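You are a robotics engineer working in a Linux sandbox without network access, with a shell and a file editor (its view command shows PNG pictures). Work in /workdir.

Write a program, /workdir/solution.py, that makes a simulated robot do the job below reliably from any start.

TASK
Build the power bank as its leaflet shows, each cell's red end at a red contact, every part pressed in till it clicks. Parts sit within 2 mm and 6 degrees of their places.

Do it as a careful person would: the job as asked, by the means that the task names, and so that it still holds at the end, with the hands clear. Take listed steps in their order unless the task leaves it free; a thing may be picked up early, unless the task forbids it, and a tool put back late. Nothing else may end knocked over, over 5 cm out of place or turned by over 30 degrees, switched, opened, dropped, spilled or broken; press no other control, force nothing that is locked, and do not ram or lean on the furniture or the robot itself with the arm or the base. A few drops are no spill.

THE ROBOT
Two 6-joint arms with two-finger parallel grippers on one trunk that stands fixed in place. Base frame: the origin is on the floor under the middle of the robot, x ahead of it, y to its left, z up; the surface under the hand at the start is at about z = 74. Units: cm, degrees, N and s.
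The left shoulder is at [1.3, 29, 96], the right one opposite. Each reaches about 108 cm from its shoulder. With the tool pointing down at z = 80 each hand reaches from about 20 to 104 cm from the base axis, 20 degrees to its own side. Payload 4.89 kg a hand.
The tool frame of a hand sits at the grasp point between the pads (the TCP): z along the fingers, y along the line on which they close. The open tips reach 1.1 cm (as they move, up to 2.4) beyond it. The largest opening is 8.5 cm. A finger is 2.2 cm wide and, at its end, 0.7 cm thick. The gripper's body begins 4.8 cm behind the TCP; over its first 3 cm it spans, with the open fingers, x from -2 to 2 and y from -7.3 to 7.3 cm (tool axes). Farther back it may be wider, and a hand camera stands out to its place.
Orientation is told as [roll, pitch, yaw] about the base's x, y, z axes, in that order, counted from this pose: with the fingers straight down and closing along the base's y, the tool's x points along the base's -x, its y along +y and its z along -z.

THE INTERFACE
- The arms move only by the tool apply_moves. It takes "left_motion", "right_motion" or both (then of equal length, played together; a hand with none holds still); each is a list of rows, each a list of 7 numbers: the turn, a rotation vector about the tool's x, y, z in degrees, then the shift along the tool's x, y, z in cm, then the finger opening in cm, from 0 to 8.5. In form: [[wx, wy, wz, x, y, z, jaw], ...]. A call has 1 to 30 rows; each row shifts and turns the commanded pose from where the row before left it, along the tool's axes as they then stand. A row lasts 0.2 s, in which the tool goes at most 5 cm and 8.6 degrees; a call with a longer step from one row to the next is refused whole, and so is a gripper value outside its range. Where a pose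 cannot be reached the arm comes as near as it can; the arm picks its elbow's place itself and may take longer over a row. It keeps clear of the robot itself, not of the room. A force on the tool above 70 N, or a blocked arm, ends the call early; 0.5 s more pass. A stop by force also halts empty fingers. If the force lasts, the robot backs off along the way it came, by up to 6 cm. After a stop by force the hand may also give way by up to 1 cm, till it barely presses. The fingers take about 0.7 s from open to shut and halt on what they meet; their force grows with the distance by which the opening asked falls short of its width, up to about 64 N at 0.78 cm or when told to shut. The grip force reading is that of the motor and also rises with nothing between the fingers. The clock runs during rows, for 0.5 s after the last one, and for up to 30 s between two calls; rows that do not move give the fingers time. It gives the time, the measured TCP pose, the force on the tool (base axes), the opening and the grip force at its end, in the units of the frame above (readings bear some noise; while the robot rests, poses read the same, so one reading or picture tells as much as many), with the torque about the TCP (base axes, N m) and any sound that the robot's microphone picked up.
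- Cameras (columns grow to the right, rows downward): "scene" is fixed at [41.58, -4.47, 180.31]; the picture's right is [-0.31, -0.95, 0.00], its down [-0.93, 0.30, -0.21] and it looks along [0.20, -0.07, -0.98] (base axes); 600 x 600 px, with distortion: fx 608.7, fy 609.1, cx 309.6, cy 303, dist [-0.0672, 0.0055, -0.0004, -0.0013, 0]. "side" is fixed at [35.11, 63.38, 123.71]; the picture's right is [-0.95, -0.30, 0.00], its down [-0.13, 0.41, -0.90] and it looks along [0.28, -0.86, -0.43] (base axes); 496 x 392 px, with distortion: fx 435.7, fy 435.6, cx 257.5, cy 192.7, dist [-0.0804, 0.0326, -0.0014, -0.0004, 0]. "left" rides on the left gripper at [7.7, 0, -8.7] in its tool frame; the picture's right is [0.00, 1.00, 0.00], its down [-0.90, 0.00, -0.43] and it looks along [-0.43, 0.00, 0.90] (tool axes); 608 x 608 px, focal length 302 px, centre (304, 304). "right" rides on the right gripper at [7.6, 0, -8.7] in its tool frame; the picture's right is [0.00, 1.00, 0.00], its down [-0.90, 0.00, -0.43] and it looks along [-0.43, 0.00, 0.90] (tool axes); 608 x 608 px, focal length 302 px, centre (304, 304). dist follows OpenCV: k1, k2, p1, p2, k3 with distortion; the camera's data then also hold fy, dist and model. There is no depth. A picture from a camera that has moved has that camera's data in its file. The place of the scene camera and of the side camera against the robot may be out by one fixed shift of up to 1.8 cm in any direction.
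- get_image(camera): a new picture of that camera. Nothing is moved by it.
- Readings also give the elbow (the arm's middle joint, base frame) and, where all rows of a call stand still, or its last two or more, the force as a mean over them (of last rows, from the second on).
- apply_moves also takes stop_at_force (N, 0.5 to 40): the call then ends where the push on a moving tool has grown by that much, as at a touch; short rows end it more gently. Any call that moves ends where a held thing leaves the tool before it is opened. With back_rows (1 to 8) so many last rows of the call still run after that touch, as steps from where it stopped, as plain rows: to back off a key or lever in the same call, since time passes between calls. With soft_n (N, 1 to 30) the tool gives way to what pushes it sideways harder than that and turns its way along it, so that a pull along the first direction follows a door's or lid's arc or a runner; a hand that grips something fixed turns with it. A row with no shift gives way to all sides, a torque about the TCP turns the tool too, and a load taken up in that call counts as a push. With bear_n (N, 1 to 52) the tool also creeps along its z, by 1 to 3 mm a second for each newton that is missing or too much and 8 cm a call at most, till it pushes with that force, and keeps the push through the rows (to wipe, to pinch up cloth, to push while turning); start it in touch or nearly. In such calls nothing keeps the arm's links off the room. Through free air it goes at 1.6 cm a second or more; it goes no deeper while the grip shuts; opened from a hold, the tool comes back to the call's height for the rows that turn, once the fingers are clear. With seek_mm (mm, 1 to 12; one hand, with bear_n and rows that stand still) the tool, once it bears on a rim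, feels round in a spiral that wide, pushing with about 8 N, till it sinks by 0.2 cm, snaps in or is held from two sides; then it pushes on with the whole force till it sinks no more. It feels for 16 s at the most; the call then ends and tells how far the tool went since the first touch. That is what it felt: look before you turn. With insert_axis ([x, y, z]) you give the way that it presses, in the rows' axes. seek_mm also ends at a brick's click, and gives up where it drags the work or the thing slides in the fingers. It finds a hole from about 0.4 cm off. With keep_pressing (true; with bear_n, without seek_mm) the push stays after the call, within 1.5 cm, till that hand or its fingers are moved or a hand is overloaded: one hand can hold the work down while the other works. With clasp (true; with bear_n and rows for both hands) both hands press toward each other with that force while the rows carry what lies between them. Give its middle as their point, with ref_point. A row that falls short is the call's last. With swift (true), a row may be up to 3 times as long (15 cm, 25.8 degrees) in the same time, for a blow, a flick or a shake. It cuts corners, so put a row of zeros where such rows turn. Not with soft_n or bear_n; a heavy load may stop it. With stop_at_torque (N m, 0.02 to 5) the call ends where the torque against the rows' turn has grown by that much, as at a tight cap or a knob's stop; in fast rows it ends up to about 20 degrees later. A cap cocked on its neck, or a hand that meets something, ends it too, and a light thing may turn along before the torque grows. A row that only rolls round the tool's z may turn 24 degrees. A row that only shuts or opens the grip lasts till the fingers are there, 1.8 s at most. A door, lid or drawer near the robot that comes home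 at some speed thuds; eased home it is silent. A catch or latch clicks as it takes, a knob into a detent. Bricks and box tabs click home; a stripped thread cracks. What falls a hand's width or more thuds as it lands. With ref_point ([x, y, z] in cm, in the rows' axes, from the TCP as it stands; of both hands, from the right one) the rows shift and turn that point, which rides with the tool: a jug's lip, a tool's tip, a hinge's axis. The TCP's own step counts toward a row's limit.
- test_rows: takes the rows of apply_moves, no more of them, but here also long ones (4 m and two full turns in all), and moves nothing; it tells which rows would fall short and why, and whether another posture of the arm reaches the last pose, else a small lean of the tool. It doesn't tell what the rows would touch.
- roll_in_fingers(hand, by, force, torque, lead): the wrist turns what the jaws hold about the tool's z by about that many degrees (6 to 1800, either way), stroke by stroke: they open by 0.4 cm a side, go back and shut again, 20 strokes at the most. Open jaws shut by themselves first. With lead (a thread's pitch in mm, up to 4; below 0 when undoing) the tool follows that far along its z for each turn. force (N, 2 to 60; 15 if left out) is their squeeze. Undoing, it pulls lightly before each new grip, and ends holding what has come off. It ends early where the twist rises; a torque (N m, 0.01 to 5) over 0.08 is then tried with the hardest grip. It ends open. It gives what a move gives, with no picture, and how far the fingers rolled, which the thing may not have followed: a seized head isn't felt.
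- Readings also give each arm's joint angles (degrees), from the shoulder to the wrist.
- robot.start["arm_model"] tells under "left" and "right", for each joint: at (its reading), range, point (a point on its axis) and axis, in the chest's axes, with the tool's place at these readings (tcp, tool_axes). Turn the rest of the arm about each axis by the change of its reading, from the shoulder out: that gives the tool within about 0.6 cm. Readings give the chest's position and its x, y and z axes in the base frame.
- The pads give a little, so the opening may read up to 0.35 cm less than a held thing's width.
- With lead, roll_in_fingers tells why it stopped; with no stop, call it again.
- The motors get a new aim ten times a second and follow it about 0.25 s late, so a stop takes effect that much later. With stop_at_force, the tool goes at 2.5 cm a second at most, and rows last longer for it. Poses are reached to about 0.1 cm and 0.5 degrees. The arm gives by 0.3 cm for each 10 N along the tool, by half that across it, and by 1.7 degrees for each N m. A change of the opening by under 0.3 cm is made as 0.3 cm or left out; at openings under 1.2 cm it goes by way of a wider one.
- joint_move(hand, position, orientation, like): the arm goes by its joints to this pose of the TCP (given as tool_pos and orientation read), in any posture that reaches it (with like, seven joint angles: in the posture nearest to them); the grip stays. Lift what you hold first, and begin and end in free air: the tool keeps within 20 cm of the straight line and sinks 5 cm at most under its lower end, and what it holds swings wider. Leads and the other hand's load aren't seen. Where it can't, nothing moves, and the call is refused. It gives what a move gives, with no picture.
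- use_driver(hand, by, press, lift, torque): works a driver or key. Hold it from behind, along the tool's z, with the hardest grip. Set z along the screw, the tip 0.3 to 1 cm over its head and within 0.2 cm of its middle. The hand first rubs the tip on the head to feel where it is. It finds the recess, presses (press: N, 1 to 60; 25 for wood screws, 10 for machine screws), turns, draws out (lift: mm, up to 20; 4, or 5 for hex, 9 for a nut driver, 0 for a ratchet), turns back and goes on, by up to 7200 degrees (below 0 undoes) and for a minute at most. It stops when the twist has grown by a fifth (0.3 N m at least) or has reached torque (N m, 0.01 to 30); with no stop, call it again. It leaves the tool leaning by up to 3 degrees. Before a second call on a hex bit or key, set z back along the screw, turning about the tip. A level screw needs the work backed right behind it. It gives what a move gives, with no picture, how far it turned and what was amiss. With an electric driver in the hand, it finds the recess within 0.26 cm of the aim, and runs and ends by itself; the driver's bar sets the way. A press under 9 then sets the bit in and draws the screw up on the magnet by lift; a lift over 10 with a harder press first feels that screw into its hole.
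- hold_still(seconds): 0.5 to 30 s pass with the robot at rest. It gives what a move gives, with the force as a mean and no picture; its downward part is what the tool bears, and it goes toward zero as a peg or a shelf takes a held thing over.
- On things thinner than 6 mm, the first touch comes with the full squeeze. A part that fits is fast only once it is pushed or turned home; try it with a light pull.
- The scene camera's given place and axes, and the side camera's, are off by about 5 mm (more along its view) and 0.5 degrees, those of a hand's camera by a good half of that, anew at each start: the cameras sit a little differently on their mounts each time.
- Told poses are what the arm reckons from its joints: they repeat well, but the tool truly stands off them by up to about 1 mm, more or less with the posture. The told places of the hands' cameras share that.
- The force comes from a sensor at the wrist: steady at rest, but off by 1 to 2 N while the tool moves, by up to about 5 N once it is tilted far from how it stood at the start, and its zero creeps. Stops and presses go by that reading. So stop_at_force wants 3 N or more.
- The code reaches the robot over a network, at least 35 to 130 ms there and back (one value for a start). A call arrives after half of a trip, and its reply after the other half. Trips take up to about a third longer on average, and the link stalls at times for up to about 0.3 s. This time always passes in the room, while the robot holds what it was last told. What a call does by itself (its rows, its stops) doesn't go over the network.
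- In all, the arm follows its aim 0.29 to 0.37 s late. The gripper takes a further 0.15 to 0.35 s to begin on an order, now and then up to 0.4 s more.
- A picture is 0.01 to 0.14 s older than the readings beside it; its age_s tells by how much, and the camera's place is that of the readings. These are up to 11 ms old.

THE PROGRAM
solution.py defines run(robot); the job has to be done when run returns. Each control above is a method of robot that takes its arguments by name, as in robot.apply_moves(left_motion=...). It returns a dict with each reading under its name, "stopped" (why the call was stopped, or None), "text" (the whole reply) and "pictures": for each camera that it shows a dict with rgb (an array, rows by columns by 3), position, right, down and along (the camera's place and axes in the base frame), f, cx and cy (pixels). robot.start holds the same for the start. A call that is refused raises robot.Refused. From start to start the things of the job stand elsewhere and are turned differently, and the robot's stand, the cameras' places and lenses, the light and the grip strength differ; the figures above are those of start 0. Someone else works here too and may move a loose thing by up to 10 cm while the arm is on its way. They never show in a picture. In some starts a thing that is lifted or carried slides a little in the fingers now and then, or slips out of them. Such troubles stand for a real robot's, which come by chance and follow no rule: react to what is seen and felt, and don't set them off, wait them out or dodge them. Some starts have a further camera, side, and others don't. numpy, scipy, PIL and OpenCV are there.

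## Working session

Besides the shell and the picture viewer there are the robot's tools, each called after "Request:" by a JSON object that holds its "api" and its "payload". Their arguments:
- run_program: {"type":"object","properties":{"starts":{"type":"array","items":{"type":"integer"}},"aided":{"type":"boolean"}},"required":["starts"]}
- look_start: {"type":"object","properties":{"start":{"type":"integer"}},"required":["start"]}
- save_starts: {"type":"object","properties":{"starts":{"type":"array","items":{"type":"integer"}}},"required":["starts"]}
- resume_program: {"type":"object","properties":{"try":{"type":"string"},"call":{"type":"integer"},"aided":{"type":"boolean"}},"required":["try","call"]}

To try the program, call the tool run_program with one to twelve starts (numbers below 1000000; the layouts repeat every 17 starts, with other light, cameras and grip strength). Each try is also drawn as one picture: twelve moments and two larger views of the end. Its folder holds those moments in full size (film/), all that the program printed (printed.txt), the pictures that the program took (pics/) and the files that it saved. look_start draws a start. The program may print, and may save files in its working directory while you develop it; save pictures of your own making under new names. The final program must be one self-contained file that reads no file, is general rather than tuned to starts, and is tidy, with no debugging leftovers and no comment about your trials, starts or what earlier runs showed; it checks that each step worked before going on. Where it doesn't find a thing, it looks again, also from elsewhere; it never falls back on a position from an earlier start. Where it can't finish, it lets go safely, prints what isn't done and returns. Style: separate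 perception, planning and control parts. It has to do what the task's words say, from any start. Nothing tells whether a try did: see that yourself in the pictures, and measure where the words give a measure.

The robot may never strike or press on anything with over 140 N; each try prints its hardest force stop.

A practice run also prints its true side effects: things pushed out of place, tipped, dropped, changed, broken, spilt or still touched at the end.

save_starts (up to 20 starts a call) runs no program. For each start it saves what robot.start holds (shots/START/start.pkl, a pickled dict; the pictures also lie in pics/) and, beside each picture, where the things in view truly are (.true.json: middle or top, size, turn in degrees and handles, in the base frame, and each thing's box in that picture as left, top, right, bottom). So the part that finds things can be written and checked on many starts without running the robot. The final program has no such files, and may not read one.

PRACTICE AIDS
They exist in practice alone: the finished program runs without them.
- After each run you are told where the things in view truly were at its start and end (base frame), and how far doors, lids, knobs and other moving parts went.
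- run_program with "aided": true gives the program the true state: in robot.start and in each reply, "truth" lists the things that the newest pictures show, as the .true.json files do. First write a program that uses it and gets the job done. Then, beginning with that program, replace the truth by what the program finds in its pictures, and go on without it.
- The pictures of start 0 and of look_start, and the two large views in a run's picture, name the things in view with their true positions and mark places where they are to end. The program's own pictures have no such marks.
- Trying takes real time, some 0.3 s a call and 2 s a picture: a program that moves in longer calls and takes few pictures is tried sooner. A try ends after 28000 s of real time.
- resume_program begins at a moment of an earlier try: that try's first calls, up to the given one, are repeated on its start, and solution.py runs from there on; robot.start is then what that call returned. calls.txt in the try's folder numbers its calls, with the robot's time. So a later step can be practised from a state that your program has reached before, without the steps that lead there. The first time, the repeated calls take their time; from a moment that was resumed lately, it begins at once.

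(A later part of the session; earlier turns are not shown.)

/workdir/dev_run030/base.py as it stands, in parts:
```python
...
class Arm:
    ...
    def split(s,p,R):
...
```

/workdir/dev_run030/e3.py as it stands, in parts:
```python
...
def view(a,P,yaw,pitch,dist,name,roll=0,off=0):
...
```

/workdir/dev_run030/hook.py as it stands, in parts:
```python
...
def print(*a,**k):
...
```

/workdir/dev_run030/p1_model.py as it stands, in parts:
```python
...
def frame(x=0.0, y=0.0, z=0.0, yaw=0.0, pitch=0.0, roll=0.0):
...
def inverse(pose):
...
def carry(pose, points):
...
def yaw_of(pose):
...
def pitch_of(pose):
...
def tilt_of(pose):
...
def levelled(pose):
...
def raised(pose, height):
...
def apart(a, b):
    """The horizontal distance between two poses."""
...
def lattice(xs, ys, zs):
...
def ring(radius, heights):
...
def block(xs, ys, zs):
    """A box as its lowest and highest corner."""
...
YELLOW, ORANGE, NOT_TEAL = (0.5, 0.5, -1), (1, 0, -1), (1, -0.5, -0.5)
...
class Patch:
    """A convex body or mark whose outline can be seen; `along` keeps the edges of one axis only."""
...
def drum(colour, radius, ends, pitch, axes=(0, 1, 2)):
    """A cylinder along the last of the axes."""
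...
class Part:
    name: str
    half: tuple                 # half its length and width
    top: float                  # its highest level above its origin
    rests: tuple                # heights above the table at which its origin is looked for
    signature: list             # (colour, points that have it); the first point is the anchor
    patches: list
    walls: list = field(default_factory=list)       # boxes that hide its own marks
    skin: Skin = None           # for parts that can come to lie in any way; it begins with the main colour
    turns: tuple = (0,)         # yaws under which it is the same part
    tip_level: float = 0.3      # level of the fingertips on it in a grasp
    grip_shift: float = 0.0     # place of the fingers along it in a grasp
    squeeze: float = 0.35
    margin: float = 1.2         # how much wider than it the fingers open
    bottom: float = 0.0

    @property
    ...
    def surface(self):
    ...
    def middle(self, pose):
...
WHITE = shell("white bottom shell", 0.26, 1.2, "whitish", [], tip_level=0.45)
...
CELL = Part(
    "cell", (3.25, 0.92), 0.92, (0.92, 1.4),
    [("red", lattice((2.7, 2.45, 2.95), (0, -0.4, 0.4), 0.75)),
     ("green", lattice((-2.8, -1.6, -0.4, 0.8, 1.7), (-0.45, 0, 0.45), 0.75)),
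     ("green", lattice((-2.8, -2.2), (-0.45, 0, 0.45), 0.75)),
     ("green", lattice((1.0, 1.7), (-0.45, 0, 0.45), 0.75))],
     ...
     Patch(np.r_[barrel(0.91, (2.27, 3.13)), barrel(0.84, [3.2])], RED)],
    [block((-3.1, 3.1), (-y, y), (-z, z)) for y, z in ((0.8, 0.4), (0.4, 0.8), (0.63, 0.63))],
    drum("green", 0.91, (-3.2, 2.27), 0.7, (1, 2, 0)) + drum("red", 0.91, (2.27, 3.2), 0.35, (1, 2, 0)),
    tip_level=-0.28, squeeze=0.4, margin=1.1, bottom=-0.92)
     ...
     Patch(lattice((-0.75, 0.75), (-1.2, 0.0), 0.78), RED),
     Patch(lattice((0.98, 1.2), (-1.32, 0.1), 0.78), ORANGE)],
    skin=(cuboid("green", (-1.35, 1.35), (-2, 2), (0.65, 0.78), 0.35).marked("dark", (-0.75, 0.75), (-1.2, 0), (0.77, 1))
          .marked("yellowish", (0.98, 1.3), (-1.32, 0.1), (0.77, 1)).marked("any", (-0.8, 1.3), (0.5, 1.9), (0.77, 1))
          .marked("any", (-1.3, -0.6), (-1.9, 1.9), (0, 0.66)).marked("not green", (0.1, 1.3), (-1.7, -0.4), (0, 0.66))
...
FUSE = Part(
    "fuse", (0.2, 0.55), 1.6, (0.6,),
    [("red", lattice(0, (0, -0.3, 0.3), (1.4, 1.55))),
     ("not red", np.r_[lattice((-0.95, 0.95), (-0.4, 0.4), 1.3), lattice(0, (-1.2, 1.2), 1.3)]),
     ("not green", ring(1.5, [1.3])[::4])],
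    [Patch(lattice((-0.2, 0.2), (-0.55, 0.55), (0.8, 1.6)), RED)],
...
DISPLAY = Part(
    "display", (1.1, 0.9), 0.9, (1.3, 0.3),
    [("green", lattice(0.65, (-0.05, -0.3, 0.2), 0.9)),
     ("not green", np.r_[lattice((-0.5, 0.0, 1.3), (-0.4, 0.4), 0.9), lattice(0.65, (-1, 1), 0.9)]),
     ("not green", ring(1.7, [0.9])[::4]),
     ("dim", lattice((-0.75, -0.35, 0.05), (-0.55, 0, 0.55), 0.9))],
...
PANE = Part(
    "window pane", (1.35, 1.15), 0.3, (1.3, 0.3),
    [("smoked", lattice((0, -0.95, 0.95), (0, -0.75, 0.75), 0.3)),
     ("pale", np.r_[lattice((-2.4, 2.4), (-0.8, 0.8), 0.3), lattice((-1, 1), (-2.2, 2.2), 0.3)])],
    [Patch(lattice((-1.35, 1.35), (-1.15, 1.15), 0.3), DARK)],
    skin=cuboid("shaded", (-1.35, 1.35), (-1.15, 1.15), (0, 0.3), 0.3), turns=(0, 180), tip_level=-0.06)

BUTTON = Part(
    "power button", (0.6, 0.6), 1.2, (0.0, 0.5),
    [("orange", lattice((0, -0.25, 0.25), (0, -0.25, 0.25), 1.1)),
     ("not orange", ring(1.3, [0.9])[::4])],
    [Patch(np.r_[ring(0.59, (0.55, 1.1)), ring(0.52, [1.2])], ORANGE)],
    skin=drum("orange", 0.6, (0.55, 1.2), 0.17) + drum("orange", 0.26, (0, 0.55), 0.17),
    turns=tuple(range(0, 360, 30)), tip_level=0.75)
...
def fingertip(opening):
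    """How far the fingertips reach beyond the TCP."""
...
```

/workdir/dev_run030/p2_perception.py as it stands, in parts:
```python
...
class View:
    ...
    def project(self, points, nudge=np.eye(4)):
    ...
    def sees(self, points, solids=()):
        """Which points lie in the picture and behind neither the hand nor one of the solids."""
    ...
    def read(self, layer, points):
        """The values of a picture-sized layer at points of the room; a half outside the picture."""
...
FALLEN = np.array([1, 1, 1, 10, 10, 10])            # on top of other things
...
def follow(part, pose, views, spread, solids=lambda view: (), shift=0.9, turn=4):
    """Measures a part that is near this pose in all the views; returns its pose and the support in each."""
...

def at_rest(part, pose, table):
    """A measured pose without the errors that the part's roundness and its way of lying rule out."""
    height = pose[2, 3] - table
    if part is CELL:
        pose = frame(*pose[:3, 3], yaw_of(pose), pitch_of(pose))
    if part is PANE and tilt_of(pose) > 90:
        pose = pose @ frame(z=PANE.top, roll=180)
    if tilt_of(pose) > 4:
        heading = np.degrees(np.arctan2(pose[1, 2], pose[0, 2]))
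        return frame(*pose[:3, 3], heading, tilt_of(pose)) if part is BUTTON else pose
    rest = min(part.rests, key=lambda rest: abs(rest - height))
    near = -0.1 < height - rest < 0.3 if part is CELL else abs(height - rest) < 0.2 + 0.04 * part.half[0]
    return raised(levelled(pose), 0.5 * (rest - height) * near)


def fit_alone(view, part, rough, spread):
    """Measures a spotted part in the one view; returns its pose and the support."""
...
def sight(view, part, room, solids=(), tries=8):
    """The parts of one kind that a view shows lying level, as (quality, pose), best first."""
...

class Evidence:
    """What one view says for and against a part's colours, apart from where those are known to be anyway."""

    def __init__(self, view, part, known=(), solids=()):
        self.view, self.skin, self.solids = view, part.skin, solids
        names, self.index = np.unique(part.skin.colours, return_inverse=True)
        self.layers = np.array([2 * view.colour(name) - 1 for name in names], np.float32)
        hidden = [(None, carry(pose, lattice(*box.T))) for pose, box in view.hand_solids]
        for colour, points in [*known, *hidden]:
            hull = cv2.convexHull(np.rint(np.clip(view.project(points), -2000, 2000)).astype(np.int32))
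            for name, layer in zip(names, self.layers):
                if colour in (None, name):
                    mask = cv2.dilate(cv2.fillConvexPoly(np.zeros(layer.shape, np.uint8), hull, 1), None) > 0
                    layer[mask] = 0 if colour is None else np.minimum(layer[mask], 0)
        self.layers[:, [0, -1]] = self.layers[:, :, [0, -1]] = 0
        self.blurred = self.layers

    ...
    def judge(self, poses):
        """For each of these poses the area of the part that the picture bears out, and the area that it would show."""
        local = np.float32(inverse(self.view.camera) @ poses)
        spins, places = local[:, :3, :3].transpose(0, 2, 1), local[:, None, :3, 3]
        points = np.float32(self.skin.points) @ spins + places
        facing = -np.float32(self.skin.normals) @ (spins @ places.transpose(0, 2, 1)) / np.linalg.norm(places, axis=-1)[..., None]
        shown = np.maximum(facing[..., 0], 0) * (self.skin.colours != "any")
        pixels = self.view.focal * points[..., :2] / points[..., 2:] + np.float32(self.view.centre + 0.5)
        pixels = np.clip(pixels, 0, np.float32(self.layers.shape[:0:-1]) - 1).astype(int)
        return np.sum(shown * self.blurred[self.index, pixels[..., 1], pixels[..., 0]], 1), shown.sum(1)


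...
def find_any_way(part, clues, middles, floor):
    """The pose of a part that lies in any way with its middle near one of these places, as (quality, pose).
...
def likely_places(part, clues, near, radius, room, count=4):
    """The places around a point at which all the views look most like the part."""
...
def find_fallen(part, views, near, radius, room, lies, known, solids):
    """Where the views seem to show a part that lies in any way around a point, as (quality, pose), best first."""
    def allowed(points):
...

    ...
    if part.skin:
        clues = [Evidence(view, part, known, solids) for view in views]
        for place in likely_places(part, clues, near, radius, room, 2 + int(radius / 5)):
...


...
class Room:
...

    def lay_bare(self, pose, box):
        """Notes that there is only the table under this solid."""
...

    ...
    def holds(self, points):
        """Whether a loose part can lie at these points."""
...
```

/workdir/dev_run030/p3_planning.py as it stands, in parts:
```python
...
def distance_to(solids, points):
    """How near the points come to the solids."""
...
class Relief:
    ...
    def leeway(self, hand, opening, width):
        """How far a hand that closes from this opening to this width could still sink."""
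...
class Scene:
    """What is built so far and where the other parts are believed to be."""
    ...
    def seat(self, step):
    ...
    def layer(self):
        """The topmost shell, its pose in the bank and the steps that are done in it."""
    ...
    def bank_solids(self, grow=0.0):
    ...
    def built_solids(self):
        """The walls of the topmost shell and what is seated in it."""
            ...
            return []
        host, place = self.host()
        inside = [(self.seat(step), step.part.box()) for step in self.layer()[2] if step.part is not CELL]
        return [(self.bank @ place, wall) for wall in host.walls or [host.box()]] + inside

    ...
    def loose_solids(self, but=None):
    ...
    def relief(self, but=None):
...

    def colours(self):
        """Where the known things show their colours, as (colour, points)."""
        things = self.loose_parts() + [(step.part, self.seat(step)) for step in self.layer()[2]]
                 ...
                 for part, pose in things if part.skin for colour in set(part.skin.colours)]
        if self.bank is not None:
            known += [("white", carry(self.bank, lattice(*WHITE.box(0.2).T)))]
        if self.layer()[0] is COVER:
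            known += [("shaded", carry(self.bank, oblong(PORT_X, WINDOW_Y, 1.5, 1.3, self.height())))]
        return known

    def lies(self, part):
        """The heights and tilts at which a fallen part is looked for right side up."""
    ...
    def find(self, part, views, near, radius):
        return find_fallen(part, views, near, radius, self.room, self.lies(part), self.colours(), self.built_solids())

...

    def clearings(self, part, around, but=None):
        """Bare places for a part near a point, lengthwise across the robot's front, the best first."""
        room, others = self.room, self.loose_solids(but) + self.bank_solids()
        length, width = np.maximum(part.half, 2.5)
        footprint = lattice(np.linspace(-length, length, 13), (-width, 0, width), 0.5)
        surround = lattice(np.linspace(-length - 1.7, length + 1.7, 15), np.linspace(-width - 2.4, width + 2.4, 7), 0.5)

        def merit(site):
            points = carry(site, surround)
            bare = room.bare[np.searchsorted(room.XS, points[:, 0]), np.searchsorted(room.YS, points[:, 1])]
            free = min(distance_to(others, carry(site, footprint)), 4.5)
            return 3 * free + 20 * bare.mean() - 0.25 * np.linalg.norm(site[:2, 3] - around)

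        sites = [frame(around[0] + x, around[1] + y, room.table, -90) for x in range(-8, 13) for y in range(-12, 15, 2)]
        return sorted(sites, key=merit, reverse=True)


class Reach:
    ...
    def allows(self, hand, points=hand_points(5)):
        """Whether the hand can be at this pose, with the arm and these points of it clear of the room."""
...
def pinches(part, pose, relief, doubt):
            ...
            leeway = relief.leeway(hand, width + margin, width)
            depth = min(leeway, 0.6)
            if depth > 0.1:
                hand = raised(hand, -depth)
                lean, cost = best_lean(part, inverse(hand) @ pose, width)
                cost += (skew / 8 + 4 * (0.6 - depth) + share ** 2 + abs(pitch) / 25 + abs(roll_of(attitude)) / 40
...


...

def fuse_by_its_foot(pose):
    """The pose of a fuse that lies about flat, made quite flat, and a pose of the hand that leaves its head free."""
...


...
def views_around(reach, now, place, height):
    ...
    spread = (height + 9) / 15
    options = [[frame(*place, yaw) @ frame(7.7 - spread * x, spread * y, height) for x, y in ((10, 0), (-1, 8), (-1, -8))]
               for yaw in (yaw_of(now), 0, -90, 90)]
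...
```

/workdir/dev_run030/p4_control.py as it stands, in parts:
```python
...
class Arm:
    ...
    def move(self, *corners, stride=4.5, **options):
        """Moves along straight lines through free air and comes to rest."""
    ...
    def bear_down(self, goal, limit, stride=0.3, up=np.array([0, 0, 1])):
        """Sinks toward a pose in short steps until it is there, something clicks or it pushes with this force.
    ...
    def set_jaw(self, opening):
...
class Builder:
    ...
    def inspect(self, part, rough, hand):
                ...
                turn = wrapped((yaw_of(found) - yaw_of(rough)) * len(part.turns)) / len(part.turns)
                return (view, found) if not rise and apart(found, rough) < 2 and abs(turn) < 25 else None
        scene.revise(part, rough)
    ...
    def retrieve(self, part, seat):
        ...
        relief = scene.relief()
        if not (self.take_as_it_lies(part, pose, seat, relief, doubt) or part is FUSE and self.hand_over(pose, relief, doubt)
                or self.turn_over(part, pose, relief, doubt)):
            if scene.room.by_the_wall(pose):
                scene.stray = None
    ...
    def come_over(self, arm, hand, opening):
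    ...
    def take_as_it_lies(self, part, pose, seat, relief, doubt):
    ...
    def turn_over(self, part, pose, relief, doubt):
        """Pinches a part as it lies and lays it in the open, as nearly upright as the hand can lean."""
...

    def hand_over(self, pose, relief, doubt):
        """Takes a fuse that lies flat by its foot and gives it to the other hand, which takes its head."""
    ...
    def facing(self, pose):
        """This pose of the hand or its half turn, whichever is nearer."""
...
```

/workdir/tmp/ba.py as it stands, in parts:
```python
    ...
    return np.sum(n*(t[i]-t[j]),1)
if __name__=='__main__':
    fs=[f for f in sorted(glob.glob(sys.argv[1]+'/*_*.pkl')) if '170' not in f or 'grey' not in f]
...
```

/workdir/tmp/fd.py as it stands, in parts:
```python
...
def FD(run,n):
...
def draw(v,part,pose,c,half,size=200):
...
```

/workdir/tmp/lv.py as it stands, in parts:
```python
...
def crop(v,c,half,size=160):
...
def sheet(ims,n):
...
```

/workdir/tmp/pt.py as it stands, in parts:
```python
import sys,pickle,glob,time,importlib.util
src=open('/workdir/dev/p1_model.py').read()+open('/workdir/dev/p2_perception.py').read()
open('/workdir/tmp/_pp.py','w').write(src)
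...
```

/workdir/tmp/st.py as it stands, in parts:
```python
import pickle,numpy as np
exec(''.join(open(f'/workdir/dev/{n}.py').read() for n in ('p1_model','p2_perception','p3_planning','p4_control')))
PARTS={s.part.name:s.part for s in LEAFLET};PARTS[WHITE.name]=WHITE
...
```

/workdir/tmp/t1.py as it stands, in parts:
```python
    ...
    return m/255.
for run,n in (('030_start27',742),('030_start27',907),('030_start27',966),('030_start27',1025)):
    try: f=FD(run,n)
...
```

```bash
cd /workdir && python3 - <<'E'
import re
p='dev/p1_model.py';s=open(p).read()
s=s.replace('''BUTTON = Part(
    "power button", (0.6, 0.6), 1.2, (0.0, 0.5),''','''STEM = 0.6
BUTTON = Part(
    "power button", (0.6, 0.6), 1.2, (0.0, 0.5),''')
s=s.replace('''ring(0.59, (0.55, 1.1)), ring(0.52, [1.2])], ORANGE)],
    skin=drum("orange", 0.6, (0.55, 1.2), 0.17) + drum("orange", 0.26, (0, 0.55), 0.17),''','''ring(0.59, (STEM, 1.1)), ring(0.52, [1.2])], ORANGE)],
    skin=drum("orange", 0.6, (STEM, 1.2), 0.15) + drum("orange", 0.25, (0, STEM - 0.01), 0.1),''')
open(p,'w').write(s)
p='dev/p2_perception.py';s=open(p).read()
s=s.replace('''        self.view, self.skin, self.solids = view, part.skin, solids
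''','''        self.view, self.part, self.skin, self.solids = view, part, part.skin, solids
''')
s=s.replace('''        facing = -np.float32(self.skin.normals) @ (spins @ places.transpose(0, 2, 1)) / np.linalg.norm(places, axis=-1)[..., None]
        shown = np.maximum(facing[..., 0], 0) * (self.skin.colours != "any")
''','''        sight = -(spins @ places.transpose(0, 2, 1))[..., 0] / np.linalg.norm(places, axis=-1)
        shown = np.maximum(sight @ np.float32(self.skin.normals.T), 0) * (self.skin.colours != "any")
        if self.part is BUTTON:
            shown *= beside_cap(self.skin.points, sight)
''')
s=s.replace('''class Evidence:
''','''def beside_cap(points, sight):
    """Which points of the button add to its outline along each line of sight: the cap's, and the stem's beside it."""
    crossing = points[:, :2] + (STEM - points[:, 2:]) * sight[:, None, :2] / (sight[:, None, 2:] + 1e-9)
    return (points[:, 2] >= STEM) | (np.linalg.norm(crossing, axis=-1) > BUTTON.half[0])


class Evidence:
''')
open(p,'w').write(s)
E
cd tmp && cat > tf.py <<'E'
"""tf.py run:n,n ... offline re-run of Scene.find"""
from fd import *
def one(run,n):
    f=FD(run,n);t=f['truth'];t0=time.time();part=f['part']
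    r=f['scene'].find(part,f['views'],np.array(f['near']),f['radius'])
    print(run[4:],n,part.name[:7],f"r{f['radius']}",f"true t{t['tilt']} {t['centre']}" if t else None,f'{time.time()-t0:.0f}s',' | '.join(f"{q:.2f} t{tilt_of(p):.0f} e{np.round(part.middle(p)-t['centre'],1) if t else ''}" for q,p in r[:2]),flush=True);return f,r
if __name__=='__main__':
    for a in sys.argv[1:]:
        run,ns=a.split(':')
        for n in ns.split(','): one(run if '_' in run else '030_start'+run,int(n))
E
python3 tf.py 27:707,713,736,742,841,847,871,877,901,907,930,936 32:718,724,738,744,758,764,828,834,858,864
```

```text
start27 707 power b r12 true t0 [59.1, -16.9, 74.6] 8s 0.58 t32 e[0.1 0.1 0.1]
start27 713 power b r2 true t0 [59.1, -16.9, 74.6] 4s 0.67 t28 e[-0.1  0.   0.1]
start27 736 power b r12 true t90 [56.7, -9.8, 74.6] 8s 0.49 t94 e[-0.   0.   0.1]
start27 742 power b r2 true t90 [56.7, -9.8, 74.6] 4s 0.59 t96 e[-0.1  0.   0.1]
start27 841 power b r12 true t120 [38.9, -14.1, 79.2] 9s 0.49 t43 e[-0.  -0.3 -0.1]
start27 847 power b r2 true t120 [38.9, -14.1, 79.2] 4s 0.59 t119 e[-0.  -0.   0.1]
start27 871 power b r12 true t180 [56.9, -10.3, 74.6] 8s 0.52 t156 e[-0.1  0.   0.2]
start27 877 power b r2 true t180 [56.9, -10.3, 74.6] 4s 0.61 t179 e[-0.  -0.   0.1]
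start27 901 power b r12 true t90 [57.4, -10.0, 74.6] 8s 0.50 t89 e[-0.   0.   0.1]
start27 907 power b r2 true t90 [57.4, -10.0, 74.6] 4s 0.61 t88 e[-0.   0.   0.1]
start27 930 power b r12 true t180 [57.2, -10.1, 74.6] 8s 0.51 t146 e[-0.2  0.1  0.2]
start27 936 power b r2 true t180 [57.2, -10.1, 74.6] 4s 0.60 t153 e[-0.2 -0.1  0.2]
start32 718 power b r12 true t90 [66.0, -13.4, 74.6] 8s 0.42 t97 e[-0.  0.  0.]
start32 724 power b r2 true t90 [66.0, -13.4, 74.6] 4s 0.53 t92 e[ 0.  -0.1 -0. ]
start32 738 power b r12 true t90 [66.0, -13.4, 74.6] 8s 0.43 t67 e[-0.   0.1 -0.1]
start32 744 power b r2 true t90 [66.0, -13.4, 74.6] 4s 0.53 t69 e[-0.  -0.  -0.1]
start32 758 power b r12 true t90 [66.0, -13.4, 74.6] 8s 0.49 t97 e[-0.  -0.   0.1]
start32 764 power b r2 true t90 [66.0, -13.4, 74.6] 4s 0.54 t95 e[ 0. -0. -0.]
start32 828 power b r12 true t180 [56.0, -16.0, 74.6] 8s 0.53 t175 e[-0.   0.1  0.1]
start32 834 power b r2 true t180 [56.0, -16.0, 74.6] 4s 0.66 t174 e[-0.1  0.   0.1]
start32 858 power b r12 true t90 [55.3, -15.9, 74.6] 8s 0.59 t85 e[-0.1  0.1  0. ]
start32 864 power b r2 true t90 [55.3, -15.9, 74.6] 4s 0.64 t91 e[-0.1  0.1  0.1]
```

```bash
cd /workdir/tmp && cat > t2.py <<'E'
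from fd import *
import st
G=st.__dict__
cases=[('27',n) for n in (713,742,847,877,907,936,966,996,1025,1054)]+[('32',n) for n in (724,744,764,784,805,834,864)]
def variants():
    yield 'base',BUTTON
    yield 'stem',replace(BUTTON,patches=BUTTON.patches+[Patch(ring(0.25,(0,STEM)),ORANGE)],walls=[block((-x,x),(-y,y),(STEM+0.02,1.18)) for x,y in ((0.52,0.25),(0.25,0.52),(0.41,0.41))])
for r,n in cases:
    f=FD('030_start'+r,n);t=f['truth'];sc=f['scene'];views=f['views']
    clues=[Evidence(v,BUTTON,sc.colours(),sc.built_solids()) for v in views]
    place=likely_places(BUTTON,clues,np.array(f['near']),2,sc.room,1)[0]
    q,rough=find_any_way(BUTTON,clues,[place],73.95)
    out=f"{r} {n} true {t['tilt']} rough {tilt_of(rough):.0f}"
    for name,part in variants():
        for sp in (FALLEN,FALLEN*3):
            pose,sup=follow(part,rough,views,sp,lambda v:sc.built_solids(),0.2)
            out+=f" | {name} {tilt_of(pose):.0f} {np.round(sup,2)}"
    print(out,flush=True)
E
python3 t2.py
```

```text
27 713 true 0 rough 28 | base 18 [0.81 0.87 0.86] | base 7 [0.82 0.87 0.89] | stem 28 [0.69 0.71 0.61] | stem 31 [0.71 0.75 0.63]
27 742 true 90 rough 95 | base 96 [0.74 0.85 0.82] | base 97 [0.74 0.85 0.82] | stem 96 [0.74 0.79 0.74] | stem 96 [0.76 0.79 0.74]
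27 847 true 120 rough 119 | base 118 [0.88 0.79 0.83] | base 118 [0.89 0.79 0.84] | stem 120 [0.7  0.65 0.77] | stem 121 [0.71 0.65 0.77]
27 877 true 180 rough 179 | base 179 [0.88 0.75 0.8 ] | base 178 [0.87 0.75 0.81] | stem 175 [0.67 0.56 0.62] | stem 173 [0.65 0.57 0.63]
27 907 true 90 rough 89 | base 88 [0.8  0.9  0.88] | base 88 [0.8  0.9  0.88] | stem 88 [0.81 0.81 0.79] | stem 88 [0.81 0.81 0.79]
27 936 true 180 rough 153 | base 153 [0.91 0.83 0.85] | base 153 [0.91 0.79 0.85] | stem 152 [0.61 0.58 0.56] | stem 151 [0.61 0.58 0.56]
27 966 true 90 rough 89 | base 89 [0.8 0.9 0.9] | base 89 [0.79 0.9  0.9 ] | stem 88 [0.77 0.82 0.81] | stem 88 [0.81 0.82 0.81]
27 996 true 180 rough 153 | base 156 [0.91 0.79 0.78] | base 160 [0.91 0.78 0.81] | stem 162 [0.63 0.53 0.59] | stem 171 [0.67 0.58 0.61]
27 1025 true 90 rough 89 | base 89 [0.8  0.89 0.91] | base 89 [0.8  0.89 0.91] | stem 89 [0.82 0.81 0.82] | stem 89 [0.82 0.81 0.82]
27 1054 true 180 rough 153 | base 153 [0.88 0.82 0.85] | base 153 [0.88 0.82 0.83] | stem 152 [0.55 0.58 0.58] | stem 151 [0.55 0.58 0.56]
32 724 true 90 rough 92 | base 92 [0.77 0.37 0.87] | base 93 [0.77 0.38 0.87] | stem 91 [0.7  0.44 0.86] | stem 91 [0.72 0.43 0.86]
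32 744 true 90 rough 69 | base 65 [0.71 0.51 0.61] | base 91 [0.66 0.8  0.56] | stem 77 [0.6  0.69 0.49] | stem 83 [0.63 0.77 0.53]
32 764 true 90 rough 97 | base 91 [0.8  0.73 0.81] | base 91 [0.76 0.72 0.81] | stem 90 [0.8  0.68 0.82] | stem 89 [0.78 0.68 0.83]
32 784 true 90 rough 79 | base 82 [0.71 0.76 0.37] | base 92 [0.65 0.82 0.6 ] | stem 79 [0.71 0.72 0.48] | stem 79 [0.72 0.74 0.47]
32 805 true 90 rough 88 | base 88 [0.84 0.71 0.82] | base 88 [0.84 0.74 0.82] | stem 88 [0.78 0.68 0.78] | stem 89 [0.78 0.67 0.77]
32 834 true 180 rough 174 | base 175 [0.77 0.87 0.8 ] | base 175 [0.78 0.84 0.8 ] | stem 177 [0.57 0.65 0.59] | stem 178 [0.59 0.64 0.6 ]
32 864 true 90 rough 92 | base 89 [0.82 0.89 0.84] | base 89 [0.79 0.89 0.85] | stem 89 [0.82 0.82 0.77] | stem 89 [0.82 0.82 0.78]
```

```bash
cd /workdir && python3 tmp/ev2.py 030 0 9999 14 | cut -c1-700
```

```text
== 030_start25
 3 cell [154-204]: 162:SLIP 180:F0.7(70.9,-0.1,75.4)t0/56e0.1 
 5 grey middle shell [231-289]: 243:INJ 260:F1.8(37.4,-9.9,75.2)t0/0e0.0 
 14 top cover [537--1]: 546:INJ 565:F1.8(51.6,-10.1,74.7)t0/0e0.2 565:"fingers can't get at top cover" F1.8(51.6,-10.1,74.7)t0/0e0.2 582:"fingers can't get at top cover" F1.8(51.5,-10.1,74.6)t0/0e0.2 599:"fingers can't get at top cover" F1.8(51.6,-10.1,74.6)t0/0e0.1 616:"fingers can't get at top cover" F1.8(51.6,-10.1,74.7)t0/0e0.1 633:"fingers can't get at top cover" F1.8(51.6,-10.1,74.7)t0/0e0.2 650:"fingers can't get at top cover" F1.8(51.6,-10.,74.7)t0/0e0.2 ...+11
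== 030_start26
 4 torch module [179-230]: 186:INJ 205:F1.9(53.3,-17.1,74.5)t0/0e0.1 
 5 grey middle shell [230-301]: 240:"grey middle shell is not where it was in fingers" 245:aside0 263:F1.9(56.,-10.,75.2)t0/0e0.0 
 11 fuse [444-1158]: 451:INJ 470:F0.7(45.7,-15.8,77.8)t47/45e0.1 482:aside0 F0.9(55.7,-10.1,74.5)t91/90e0.1 511:aside0 F0.7(55.9,-10.2,74.5)t88/90e0.1 541:aside0 F0.8(56.,-9.9,74.5)t90/90e0.1 566:aside0 F0.7(55.9,-10.1,74.5)t87/90e0.1 590:aside0 F0.9(56.,-9.9,74.6)t91/90e0.1 614:aside0 F0.9(56.2,-9.8,74.5)t89/90e0.1 ...+35
 12 fuse [1158-1943]: 1166:INJ 1185:F0.7(47.4,-15.8,77.8)t55/50e0.1 1195:aside0 F0.8(56.2,-10.2,74.5)t89/90e0.1 1219:aside0 F0.9(56.1,-10.,74.6)t89/90e0.1 1243:aside0 F0.9(56.2,-10.1,74.5)t89/90e0.1 1267:aside0 F0.9(56.2,-10.1,74.5)t90/90e0.1 1297:aside0 F0.8(56.3,-9.7,74.6)t89/90e0.1 1325:aside0 F0.8(55.9,-9.9,74.5)t88/90e0.1 ...+42
 13 display [1943--1]: 1952:INJ 1958:"display has left fingers" 1959:"display has left fingers" F0.5(45.3,-24.2,76.5)t13/39e6.4 1977:"fingers can't get at display" F0.5(45.3,-24.1,76.8)t9/39e6.3 1994:"fingers can't get at display" F0.5(45.3,-24.2,76.7)t7/39e6.4 2011:"fingers can't get at display" F0.6(45.5,-24.5,76.4)t0/39e6.8 2028:"fingers can't get at display" F0.5(45.5,-24.3,76.5)t16/39e6.5 2045:"fingers can't get at display" F0.6(45.5,-24.3,76.5)t0/39e6.6 ...+11
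== 030_start27
 lay_out_shell  [0-43]: 26:F1.8(56.,-35.1,74.5)t0/0e0.2 
 1 cell [111-195]: 120:INJ 139:F0.7(38.9,-7.4,75.9)t0/33e0.1 148:aside0 F0.8(57.5,-10.6,74.9)t0/34e0.1 
 11 fuse [464-540]: 472:INJ 491:F0.8(60.1,-15.7,74.2)t83/90e0.1 
 13 display [566-616]: 573:INJ 592:F1.9(54.4,-11.7,74.5)t0/0e0.1 
 16 power button [687--1]: 694:INJ 713:F0.7(59.1,-16.8,75.1)t172/0e0.5 721:aside65 F0.5(56.7,-9.9,74.6)t22/90e0.1 761:"power button does not enter its seat" 773:"power button does not enter its seat" 791:"power button does not enter its seat" 830:"power button has not clicked in" F0.6(39.1,-14.2,79.1)t35/120e0.3 856:aside35 F0.6(56.8,-10.3,74.7)t175/180e0.1 886:aside65 F0.5(57.2,-9.8,74.7)t157/90e0.3 915:aside65 ...+101
== 030_start28
 5 grey middle shell [201-258]: 209:INJ 228:F1.8(56.,-9.,75.8)t5/4e0.0 
 10 control board [375-433]: 383:SLIP 401:F1.8(62.5,-13.2,74.5)t0/0e0.1 
 11 fuse [433--1]: 441:INJ 460:F0.8(47.3,-11.6,77.6)t41/34e0.5 460:"fingers can't get at fuse" F0.8(47.3,-11.6,77.6)t43/34e0.5 477:"fingers can't get at fuse" F0.8(47.2,-11.6,77.5)t47/34e0.6 494:"fingers can't get at fuse" F0.6(47.3,-11.4,77.5)t44/34e0.6 511:"fingers can't get at fuse" F0.8(47.2,-11.6,77.5)t47/34e0.6 528:"fingers can't get at fuse" F0.8(47.3,-11.6,77.5)t42/34e0.5 545:"fingers can't get at fuse" F0.8(47.3,-11.6,77.6)t45/34e0.5 ...+11
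== 030_start29
 0 cell [65-116]: 72:INJ 91:F0.8(57.1,-6.8,75.5)t0/2e0.1 
 10 control board [379-421]: 388:INJ 407:F1.8(44.9,-11.5,77.)t0/0e0.1 
 15 window pane [580--1]: 587:INJ 606:F1.7(65.5,-26.6,74.1)t0/0e0.1 609:"something is in way of fingers at window pane" F1.7(65.5,-26.6,74.1)t0/0e0.2 626:"fingers can't get at window pane" F1.7(65.5,-26.6,74.1)t0/0e0.1 643:"fingers can't get at window pane" F1.7(65.5,-26.6,74.1)t0/0e0.2 660:"fingers can't get at window pane" F1.7(65.5,-26.6,74.1)t0/0e0.2 677:"fingers can't get at window pane" F1.7(65.5,-26.6,74.1)t0/0e0.2 694:"fingers can't get at window pane" F1.7(65.4,-26.6,74.1)t0/0e0.2 ...+11
== 030_start30
 lay_out_shell  [0-38]: 26:F1.9(42.6,20.,74.8)t0/0e0.3 
 2 cell [130-186]: 138:SLIP 156:F0.8(49.,10.6,74.9)t0/27e0.0 
 6 cell [278-329]: 286:SLIP 304:F0.7(64.5,9.1,75.4)t0/23e0.1 
 8 cell [359-445]: 368:INJ 387:F0.5(46.7,-2.3,75.)t0/57e0.1 392:aside0 F0.8(54.6,-10.4,74.9)t0/56e0.1 
 9 cell [445-499]: 453:INJ 472:F0.8(51.6,-0.8,74.9)t0/151e0.0 
 14 top cover [611-715]: 618:SLIP 628:F- 638:survey 645:INJ F- 666:survey 
 15 window pane [715-804]: 722:INJ 741:F1.6(64.9,-18.4,74.)t0/0e0.1 741:"fingers can't get at window pane" F1.6(64.9,-18.4,74.)t0/0e0.1 758:"fingers can't get at window pane" F1.6(64.9,-18.4,74.1)t0/0e0.0 
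== 030_start31
 2 cell [128-205]: 138:SLIP 156:F0.8(48.7,-10.8,74.9)t0/28e0.1 160:aside0 F0.8(54.5,-9.6,74.9)t0/32e0.1 
 4 torch module [233-309]: 241:INJ 260:F1.0(76.5,-8.7,74.7)t167/166e0.1 265:aside65 266:SLIP F1.9(67.6,-16.7,74.4)t0/0e0.0 
 5 grey middle shell [309-369]: 319:INJ 336:F1.9(40.1,-10.1,75.9)t18/18e0.1 
 7 cell [397-487]: 415:"cell does not lie ready in its seat" 432:F0.8(46.,-11.4,78.)t8/15e0.0 442:aside0 F0.8(55.4,-9.5,74.9)t0/11e0.1 
 11 fuse [581-652]: 588:INJ 607:F0.9(63.3,-16.7,74.1)t86/90e0.1 
 14 top cover [717--1]: 837:"no top cover is to be had" 962:"no top cover is to be had" 1087:"no top cover is to be had" 1212:"no top cover is to be had" 1337:"no top cover is to be had" 1462:"no top cover is to be had" 1587:"no top cover is to be had" 1712:"no top cover is to be had" 1837:"no top cover is to be had" 1962:"no top cover is to be had" 2087:"no top cover is to be had" 2212:"no top cover is to be had" 2217:"Giving up: too many setbacks" 2218:"Not fitted: top cover, window pane, power button" 
== 030_start32
 4 torch module [187-239]: 195:INJ 214:F1.9(63.1,-17.1,74.4)t0/0e0.1 
 10 control board [388-439]: 395:INJ 414:F1.7(56.8,-19.2,74.5)t0/0e0.2 
 12 fuse [472-592]: 479:INJ 498:F0.6(45.3,-14.9,77.8)t35/25e0.4 498:"fingers can't get at fuse" F0.6(45.3,-14.9,77.9)t36/25e0.4 525:aside15 F0.8(56.9,-17.,74.1)t83/90e0.2 
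 14 top cover [616-669]: 623:INJ 638:F1.8(62.4,-49.6,74.6)t0/0e0.1 
 16 power button [698--1]: 705:INJ 724:F0.5(66.,-13.2,74.7)t157/90e0.2 727:"something is in way of fingers at power button" F0.5(65.9,-13.2,74.6)t171/90e0.2 747:"something is in way of fingers at power button" F0.5(66.,-13.2,74.7)t155/90e0.2 767:"something is in way of fingers at power button" F0.5(65.9,-13.3,74.7)t171/90e0.2 788:"something is in way of fingers at power button" F0.6(65.9,-13.3,74.9)t172/90e0.3 814:aside65 F0.7(55.9,-16.,74.6)t179/180e0.1 843:aside65 F0.6(55.1,-16.,74.7)t156/90e0.2 ...+105
```

```bash
cd /workdir/tmp && cat > t1.py <<'E'
from fd import *
ims=[]
for run,n in (('030_start26',470),('030_start28',460),('030_start32',498),('030_start26',499)):
    try: f=FD(run,n)
    except Exception as e: print(e);continue
    t=f['truth'];q,p=f['res'][0];b=inverse(f['scene'].bank)
    print(t,'\n   est in bank',np.round(carry(b,FUSE.middle(p)),2),'true',np.round(carry(b,t['centre']),2),'axes',np.round((b@p)[:3,:3].T,2).tolist())
    for v in f['views']:
        ims.append(draw(v,FUSE,p,t['centre'],2.2,300))
sheet(ims,3)
E
python3 t1.py; ls ../runs/030_start26/find*.pkl | head -5
```

```text
{'name': 'red blade fuse', 'centre': [45.7, -15.9, 77.8], 'size': [0.4, 1.1, 1.6], 'yaw': -90.0, 'tilt': 45, 'foot_top_z': [76.8, 78.7]} 
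   est in bank [ 5.44 -0.38  3.8 ] true [ 5.51 -0.36  3.8 ] axes [[-0.99, -0.01, 0.13], [0.1, -0.68, 0.73], [0.08, 0.73, 0.68]]
{'name': 'red blade fuse', 'centre': [47.8, -11.7, 77.5], 'size': [0.4, 1.1, 1.6], 'yaw': -91.0, 'tilt': 34, 'foot_top_z': [76.6, 78.5]} 
   est in bank [ 5.45 -1.57  3.55] true [ 5.55 -1.08  3.5 ] axes [[1.0, -0.01, 0.01], [0.02, 0.76, -0.65], [-0.0, 0.65, 0.76]]
{'name': 'red blade fuse', 'centre': [45.5, -15.2, 78.0], 'size': [0.4, 1.1, 1.6], 'yaw': -90.0, 'tilt': 25, 'foot_top_z': [77.0, 78.9]} 
   est in bank [5.3  0.42 3.85] true [5.58 0.61 4.03] axes [[0.82, 0.05, -0.57], [0.0, 1.0, 0.1], [0.57, -0.08, 0.82]]
[Errno 2] No such file or directory: '/workdir/runs/030_start26/find499.pkl'
../runs/030_start26/find1019.pkl
../runs/030_start26/find1025.pkl
../runs/030_start26/find1049.pkl
../runs/030_start26/find1055.pkl
../runs/030_start26/find1074.pkl
```

View /workdir/tmp/a.png

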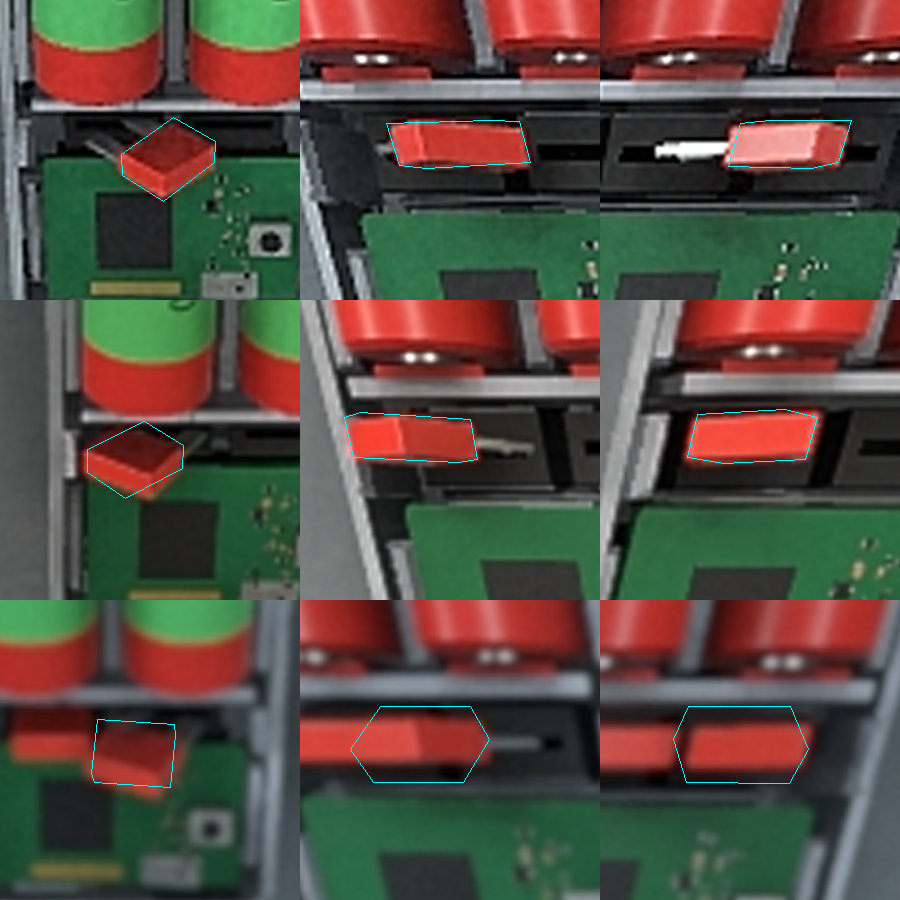

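```bash
cd /workdir && python3 - <<'E'
def edit(p,*pairs):
    s=open(p).read()
    for a,b in pairs:
        assert s.count(a)==1,(p,a,s.count(a));s=s.replace(a,b)
    open(p,'w').write(s)
edit('dev/p1_model.py',
('''    skin: Skin = None           # for parts''','''    body: list = field(default_factory=list)        # boxes that it fills, where its own box is too coarse
    skin: Skin = None           # for parts'''),
('''    [block((-3.1, 3.1), (-y, y), (-z, z)) for y, z in ((0.8, 0.4), (0.4, 0.8), (0.63, 0.63))],
    drum(''','''    [block((-3.1, 3.1), (-y, y), (-z, z)) for y, z in ((0.8, 0.4), (0.4, 0.8), (0.63, 0.63))],
    skin=drum('''),
('''     Patch(lattice((0.98, 1.2), (-1.32, 0.1), 0.78), ORANGE)],
''','''     Patch(lattice((0.98, 1.2), (-1.32, 0.1), 0.78), ORANGE)],
    body=[block((-1.35, 1.35), (-2, 2), (0, 0.78)), block((-0.4, 1.35), (0.5, 1.9), (0, 1.1))],
'''))
edit('dev/p2_perception.py',
('''    height = pose[2, 3] - table
    if part is CELL:
        pose = frame(*pose[:3, 3], yaw_of(pose), pitch_of(pose))
    if part is PANE and tilt_of(pose) > 90:
        pose = pose @ frame(z=PANE.top, roll=180)
    if tilt_of(pose) > 4:
        heading = np.degrees(np.arctan2(pose[1, 2], pose[0, 2]))
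        return frame(*pose[:3, 3], heading, tilt_of(pose)) if part is BUTTON else pose
    rest = min(part.rests, key=lambda rest: abs(rest - height))
    near = -0.1 < height - rest < 0.3 if part is CELL else abs(height - rest) < 0.2 + 0.04 * part.half[0]
    return raised(levelled(pose), 0.5 * (rest - height) * near)
''','''    if part is CELL:
        pose = frame(*pose[:3, 3], yaw_of(pose), pitch_of(pose))
    if part is PANE and tilt_of(pose) > 90:
        pose = pose @ frame(z=PANE.top, roll=180)
    if part is BUTTON:
        pose = button_at_rest(pose, table)
    if tilt_of(pose) > 4:
        return pose
    height = pose[2, 3] - table
    rest = min(part.rests, key=lambda rest: abs(rest - height))
    near = -0.1 < height - rest < 0.3 if part is CELL else abs(height - rest) < 0.2 + 0.04 * part.half[0]
    return raised(levelled(pose), max(0.5 * (rest - height) * near, -part.bottom - height))
'''),
('''def at_rest(part, pose, table):
''','''def button_at_rest(pose, table):
    """The button stands on its stem or its face, or on the table lies on its rim, with or without the stem's help."""
    cap, tilt = carry(pose, BUTTON.skin.core), tilt_of(pose)
    rest = (0, 60, 90, tilt, 180)[np.searchsorted((40, 73, 110, 145), tilt)]
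    tilt = rest if rest in (0, 180) or cap[2] < table + 1.1 else tilt
    return frame(*cap, np.degrees(np.arctan2(pose[1, 2], pose[0, 2])), tilt) @ frame(*-BUTTON.skin.core)


def at_rest(part, pose, table):
'''),
("Evidence(view, part, known, solids) for view in views]","Evidence(view, part, known(view), solids) for view in views]"))
edit('dev/p3_planning.py',
('''        inside = [(self.seat(step), step.part.box()) for step in self.layer()[2] if step.part is not CELL]
''','''        inside = [(self.seat(step), box) for step in self.layer()[2] if step.part is not CELL
                  for box in step.part.body or [step.part.box()]]
'''),
('''    def colours(self):
        """Where the known things show their colours, as (colour, points)."""''','''    def colours(self, view):
        """Where the known things show their colours in a view, as (colour, points)."""'''),
('''        if self.bank is not None:
            known += [("white", carry(self.bank, lattice(*WHITE.box(0.2).T)))]
''','''        if self.bank is not None:
            corners = lattice(*WHITE.box(0.15).T)
            faces = [carry(self.bank, corners[side * corners[:, axis] > 0.5]) for axis in range(3) for side in (-1, 1)]
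            known += [("white", face) for face in faces
                      if len(face) and (self.layer()[0] is WHITE or view.sees(face.mean(0)[None], self.built_solids())[0])]
'''),
("self.lies(part), self.colours(), self.built_solids())","self.lies(part), self.colours, self.built_solids())"),
('''    def clearings(self, part, around, but=None):
        """Bare places for a part near a point, lengthwise across the robot's front, the best first."""
        room, others = self.room, self.loose_solids(but) + self.bank_solids()
        length, width = np.maximum(part.half, 2.5)
        footprint = lattice(np.linspace(-length, length, 13), (-width, 0, width), 0.5)
        surround = lattice(np.linspace(-length - 1.7, length + 1.7, 15), np.linspace(-width - 2.4, width + 2.4, 7), 0.5)

        def merit(site):
            points = carry(site, surround)
            bare = room.bare[np.searchsorted(room.XS, points[:, 0]), np.searchsorted(room.YS, points[:, 1])]
            free = min(distance_to(others, carry(site, footprint)), 4.5)
            return 3 * free + 20 * bare.mean() - 0.25 * np.linalg.norm(site[:2, 3] - around)

        sites = [frame(around[0] + x, around[1] + y, room.table, -90) for x in range(-8, 13) for y in range(-12, 15, 2)]
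        return sorted(sites, key=merit, reverse=True)
''','''    def openness(self, part, site, others):
        """How bare the table is around a part at this site, and how far the other solids are."""
        length, width = np.maximum(part.half, 2.5)
        footprint = lattice(np.linspace(-length, length, 13), (-width, 0, width), 0.5)
        surround = lattice(np.linspace(-length - 1.7, length + 1.7, 15), np.linspace(-width - 2.4, width + 2.4, 7), 0.5)
        return 3 * min(distance_to(others, carry(site, footprint)), 4.5) + 20 * self.room.is_bare(carry(site, surround)).mean()

    def clearings(self, part, around, but=None):
        """Bare places for a part near a point, lengthwise across the robot's front, the best first."""
        others = self.loose_solids(but) + self.bank_solids()
        sites = [frame(around[0] + x, around[1] + y, self.room.table, -90) for x in range(-8, 13) for y in range(-12, 15, 2)]
        return sorted(sites, key=lambda site: apart(site, frame(*around)) / 4 - self.openness(part, site, others))

    def ways_out(self, part, pose, shifts):
        """Those of the shifts that slide a part clear of the known things, the one to the most open place first."""
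        others, points = self.loose_solids() + self.bank_solids(), carry(pose, part.surface[::3])
        least = min(distance_to(others, points), 0.5) - 0.05
        site = frame(*part.middle(pose)[:2], self.room.table, yaw_of(pose))
        shifts = [shift for shift in shifts if self.room.holds(points + shift).all()
                  and all(distance_to(others, points + share * shift) > least for share in (0.1, 0.3, 0.6, 1))]
        return sorted(shifts, key=lambda shift: -sum(self.openness(part, frame(*share * shift) @ site, others) for share in (0.5, 1)))
'''),
('''            depth = min(leeway, 0.6)
            if depth > 0.1:
                hand = raised(hand, -depth)
''','''            depth = min(leeway, 0.6)
            if depth > -0.08:
                hand = raised(hand, -max(depth, 0.15))
'''),
('''def fuse_by_its_foot(pose):''','''def plan_slide(reach, now, part, pose, shifts, relief):
    """A pose of the shut hand on top of a part and the first of these shifts that it can make from there, or None."""
    points, middle = carry(pose, part.surface), part.middle(pose)
    top = points[np.linalg.norm((points - middle)[:, :2], axis=1) < 1.3, 2].max()
    for shift, turn in product(shifts, (0, 45, -45, 90, -90, 180)):
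        hand = frame(*middle[:2], top + fingertip(0), yaw_of(now) + turn)
        way = [frame(*share * shift) @ hand for share in (0, 0.5, 1)]
        if all(reach.allows(pose) and relief.leeway(pose, 0, 0) > 0 for pose in way):
            return hand, shift
    return None


def fuse_by_its_foot(pose):'''),
("((10, 0), (-1, 8), (-1, -8))","((13, 0), (-1, 9), (-1, -9))"))
edit('dev/p2_perception.py',
('''    def lay_bare(self, pose, box):''','''    def is_bare(self, points):
        return self.bare[np.searchsorted(self.XS[:-1], points[:, 0]), np.searchsorted(self.YS[:-1], points[:, 1])]

    def lay_bare(self, pose, box):'''))
edit('dev/p4_control.py',
("if not rise and apart(found, rough) < 2 and abs(turn) < 25 else None","if apart(found, rough) < 2 and abs(turn) < 25 else None"),
('''        if not (self.take_as_it_lies(part, pose, seat, relief, doubt) or part is FUSE and self.hand_over(pose, relief, doubt)
                or self.turn_over(part, pose, relief, doubt)):
''','''        if not (len(self.tried) > 1 and self.draw_out(part, pose, relief)
                or self.take_as_it_lies(part, pose, seat, relief, doubt)
                or part is FUSE and (self.topple(pose, relief) or self.hand_over(pose, relief, doubt))
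                or self.turn_over(part, pose, relief, doubt) or self.draw_out(part, pose, relief)):
'''),
('''    def hand_over(self, pose, relief, doubt):''','''    def slide(self, part, pose, relief, shifts):
        """Bears lightly on a part that lies low with the shut fingers and draws it by the best of these shifts."""
        scene = self.scene
        low = carry(pose, part.surface)[:, 2].min() < scene.room.table + 0.5
        for arm in self.by_turn if low else []:
            plan = plan_slide(arm.reach, arm.pose, part, pose, scene.ways_out(part, pose, shifts), relief)
            if plan:
                hand, shift = plan
                self.come_over(arm, hand, 0)
                arm.set_jaw(0)
                arm.move(raised(hand, 0.6), stop_at_force=8)
                arm.bear_down(raised(hand, -0.6), 3.5, 0.12)
                scene.stray, self.tried = frame(*shift) @ pose, []
                arm.move(frame(*shift) @ arm.aim, stride=0.5, stop_at_force=20)
                arm.move(raised(arm.aim, 3))
                return True
        return False

    def draw_out(self, part, pose, relief):
        """Slides a part away from what keeps the fingers off it."""
        return self.slide(part, pose, relief, np.r_[ring(4.5, [0])[::2], ring(2.5, [0])[::2]])

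    def topple(self, pose, relief):
        """Lays flat a fuse that stands on a narrow side."""
        return abs(pose[2, 0]) < 0.3 and self.slide(FUSE, pose, relief, np.outer((-1.5, 1.5), levelled(pose)[:3, 0]))

    def hand_over(self, pose, relief, doubt):'''))
E
cat > tmp/ed.py <<'E'
def edit(p,*pairs):
    p='/workdir/dev/'+{'1':'p1_model','2':'p2_perception','3':'p3_planning','4':'p4_control'}.get(p,p)+'.py'
    s=open(p).read()
    for a,b in pairs:
        assert s.count(a)==1,(p,a,s.count(a));s=s.replace(a,b)
    open(p,'w').write(s)
E
cd tmp; ls ../runs/030_start26/find19*.pkl; python3 tf.py 26:1971,1977 27:713,936 32:744
```

```text
../runs/030_start26/find1971.pkl
../runs/030_start26/find1977.pkl
../runs/030_start26/find1988.pkl
../runs/030_start26/find199.pkl
../runs/030_start26/find1994.pkl
start26 1971 display r12 true t39 [45.8, -18.0, 78.3] 9s 0.57 t0 e[-0.5 -6.7 -1.5] | 0.37 t49 e[-0.1 -0.1  0. ]
start26 1977 display r2 true t39 [45.8, -18.0, 78.3] 4s 0.54 t13 e[-0.5 -6.2 -1.8]
start27 713 power b r2 true t0 [59.1, -16.9, 74.6] 4s 0.67 t0 e[-0.1  0.   0. ]
start27 936 power b r2 true t180 [57.2, -10.1, 74.6] 4s 0.60 t180 e[-0.1 -0.   0.2]
start32 744 power b r2 true t90 [66.0, -13.4, 74.6] 4s 0.53 t60 e[-0.  -0.  -0.1]
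```

```bash
cd /workdir/tmp && cat > t1.py <<'E'
from tf import *
f,r=one('030_start26',1971);ims=[];sc=f['scene'];print(st.f(sc.bank) if 0 else sc.bank[:3,3],yaw_of(sc.bank),sc.done[-1].part.name)
c=np.array(f['truth']['centre'])+[0,-3,-1]
for v in f['views']:
    im,M=crop(v,c,7,380)
    for q,p in r[:2]:
        px=v.project(carry(p,lattice(*DISPLAY.box().T)))@M[:,:2].T+M[:,2];cv2.polylines(im,[cv2.convexHull(np.int32(px))],True,(255,255,0),1)
    ims.append(im)
for v in f['views']:
    _,M=crop(v,c,7,380);e=Evidence(v,DISPLAY,sc.colours(v),sc.built_solids())
    ims.append(cv2.warpAffine(np.uint8(127+127*e.layers.transpose(1,2,0)),M,(380,380)))
sheet(ims,3)
E
python3 t1.py
```

```text
start26 1971 display r12 true t39 [45.8, -18.0, 78.3] 8s 0.57 t0 e[-0.5 -6.7 -1.5] | 0.37 t49 e[-0.1 -0.1  0. ]
[ 46.06 -17.42  73.99] -90.31048688920262 fuse
```

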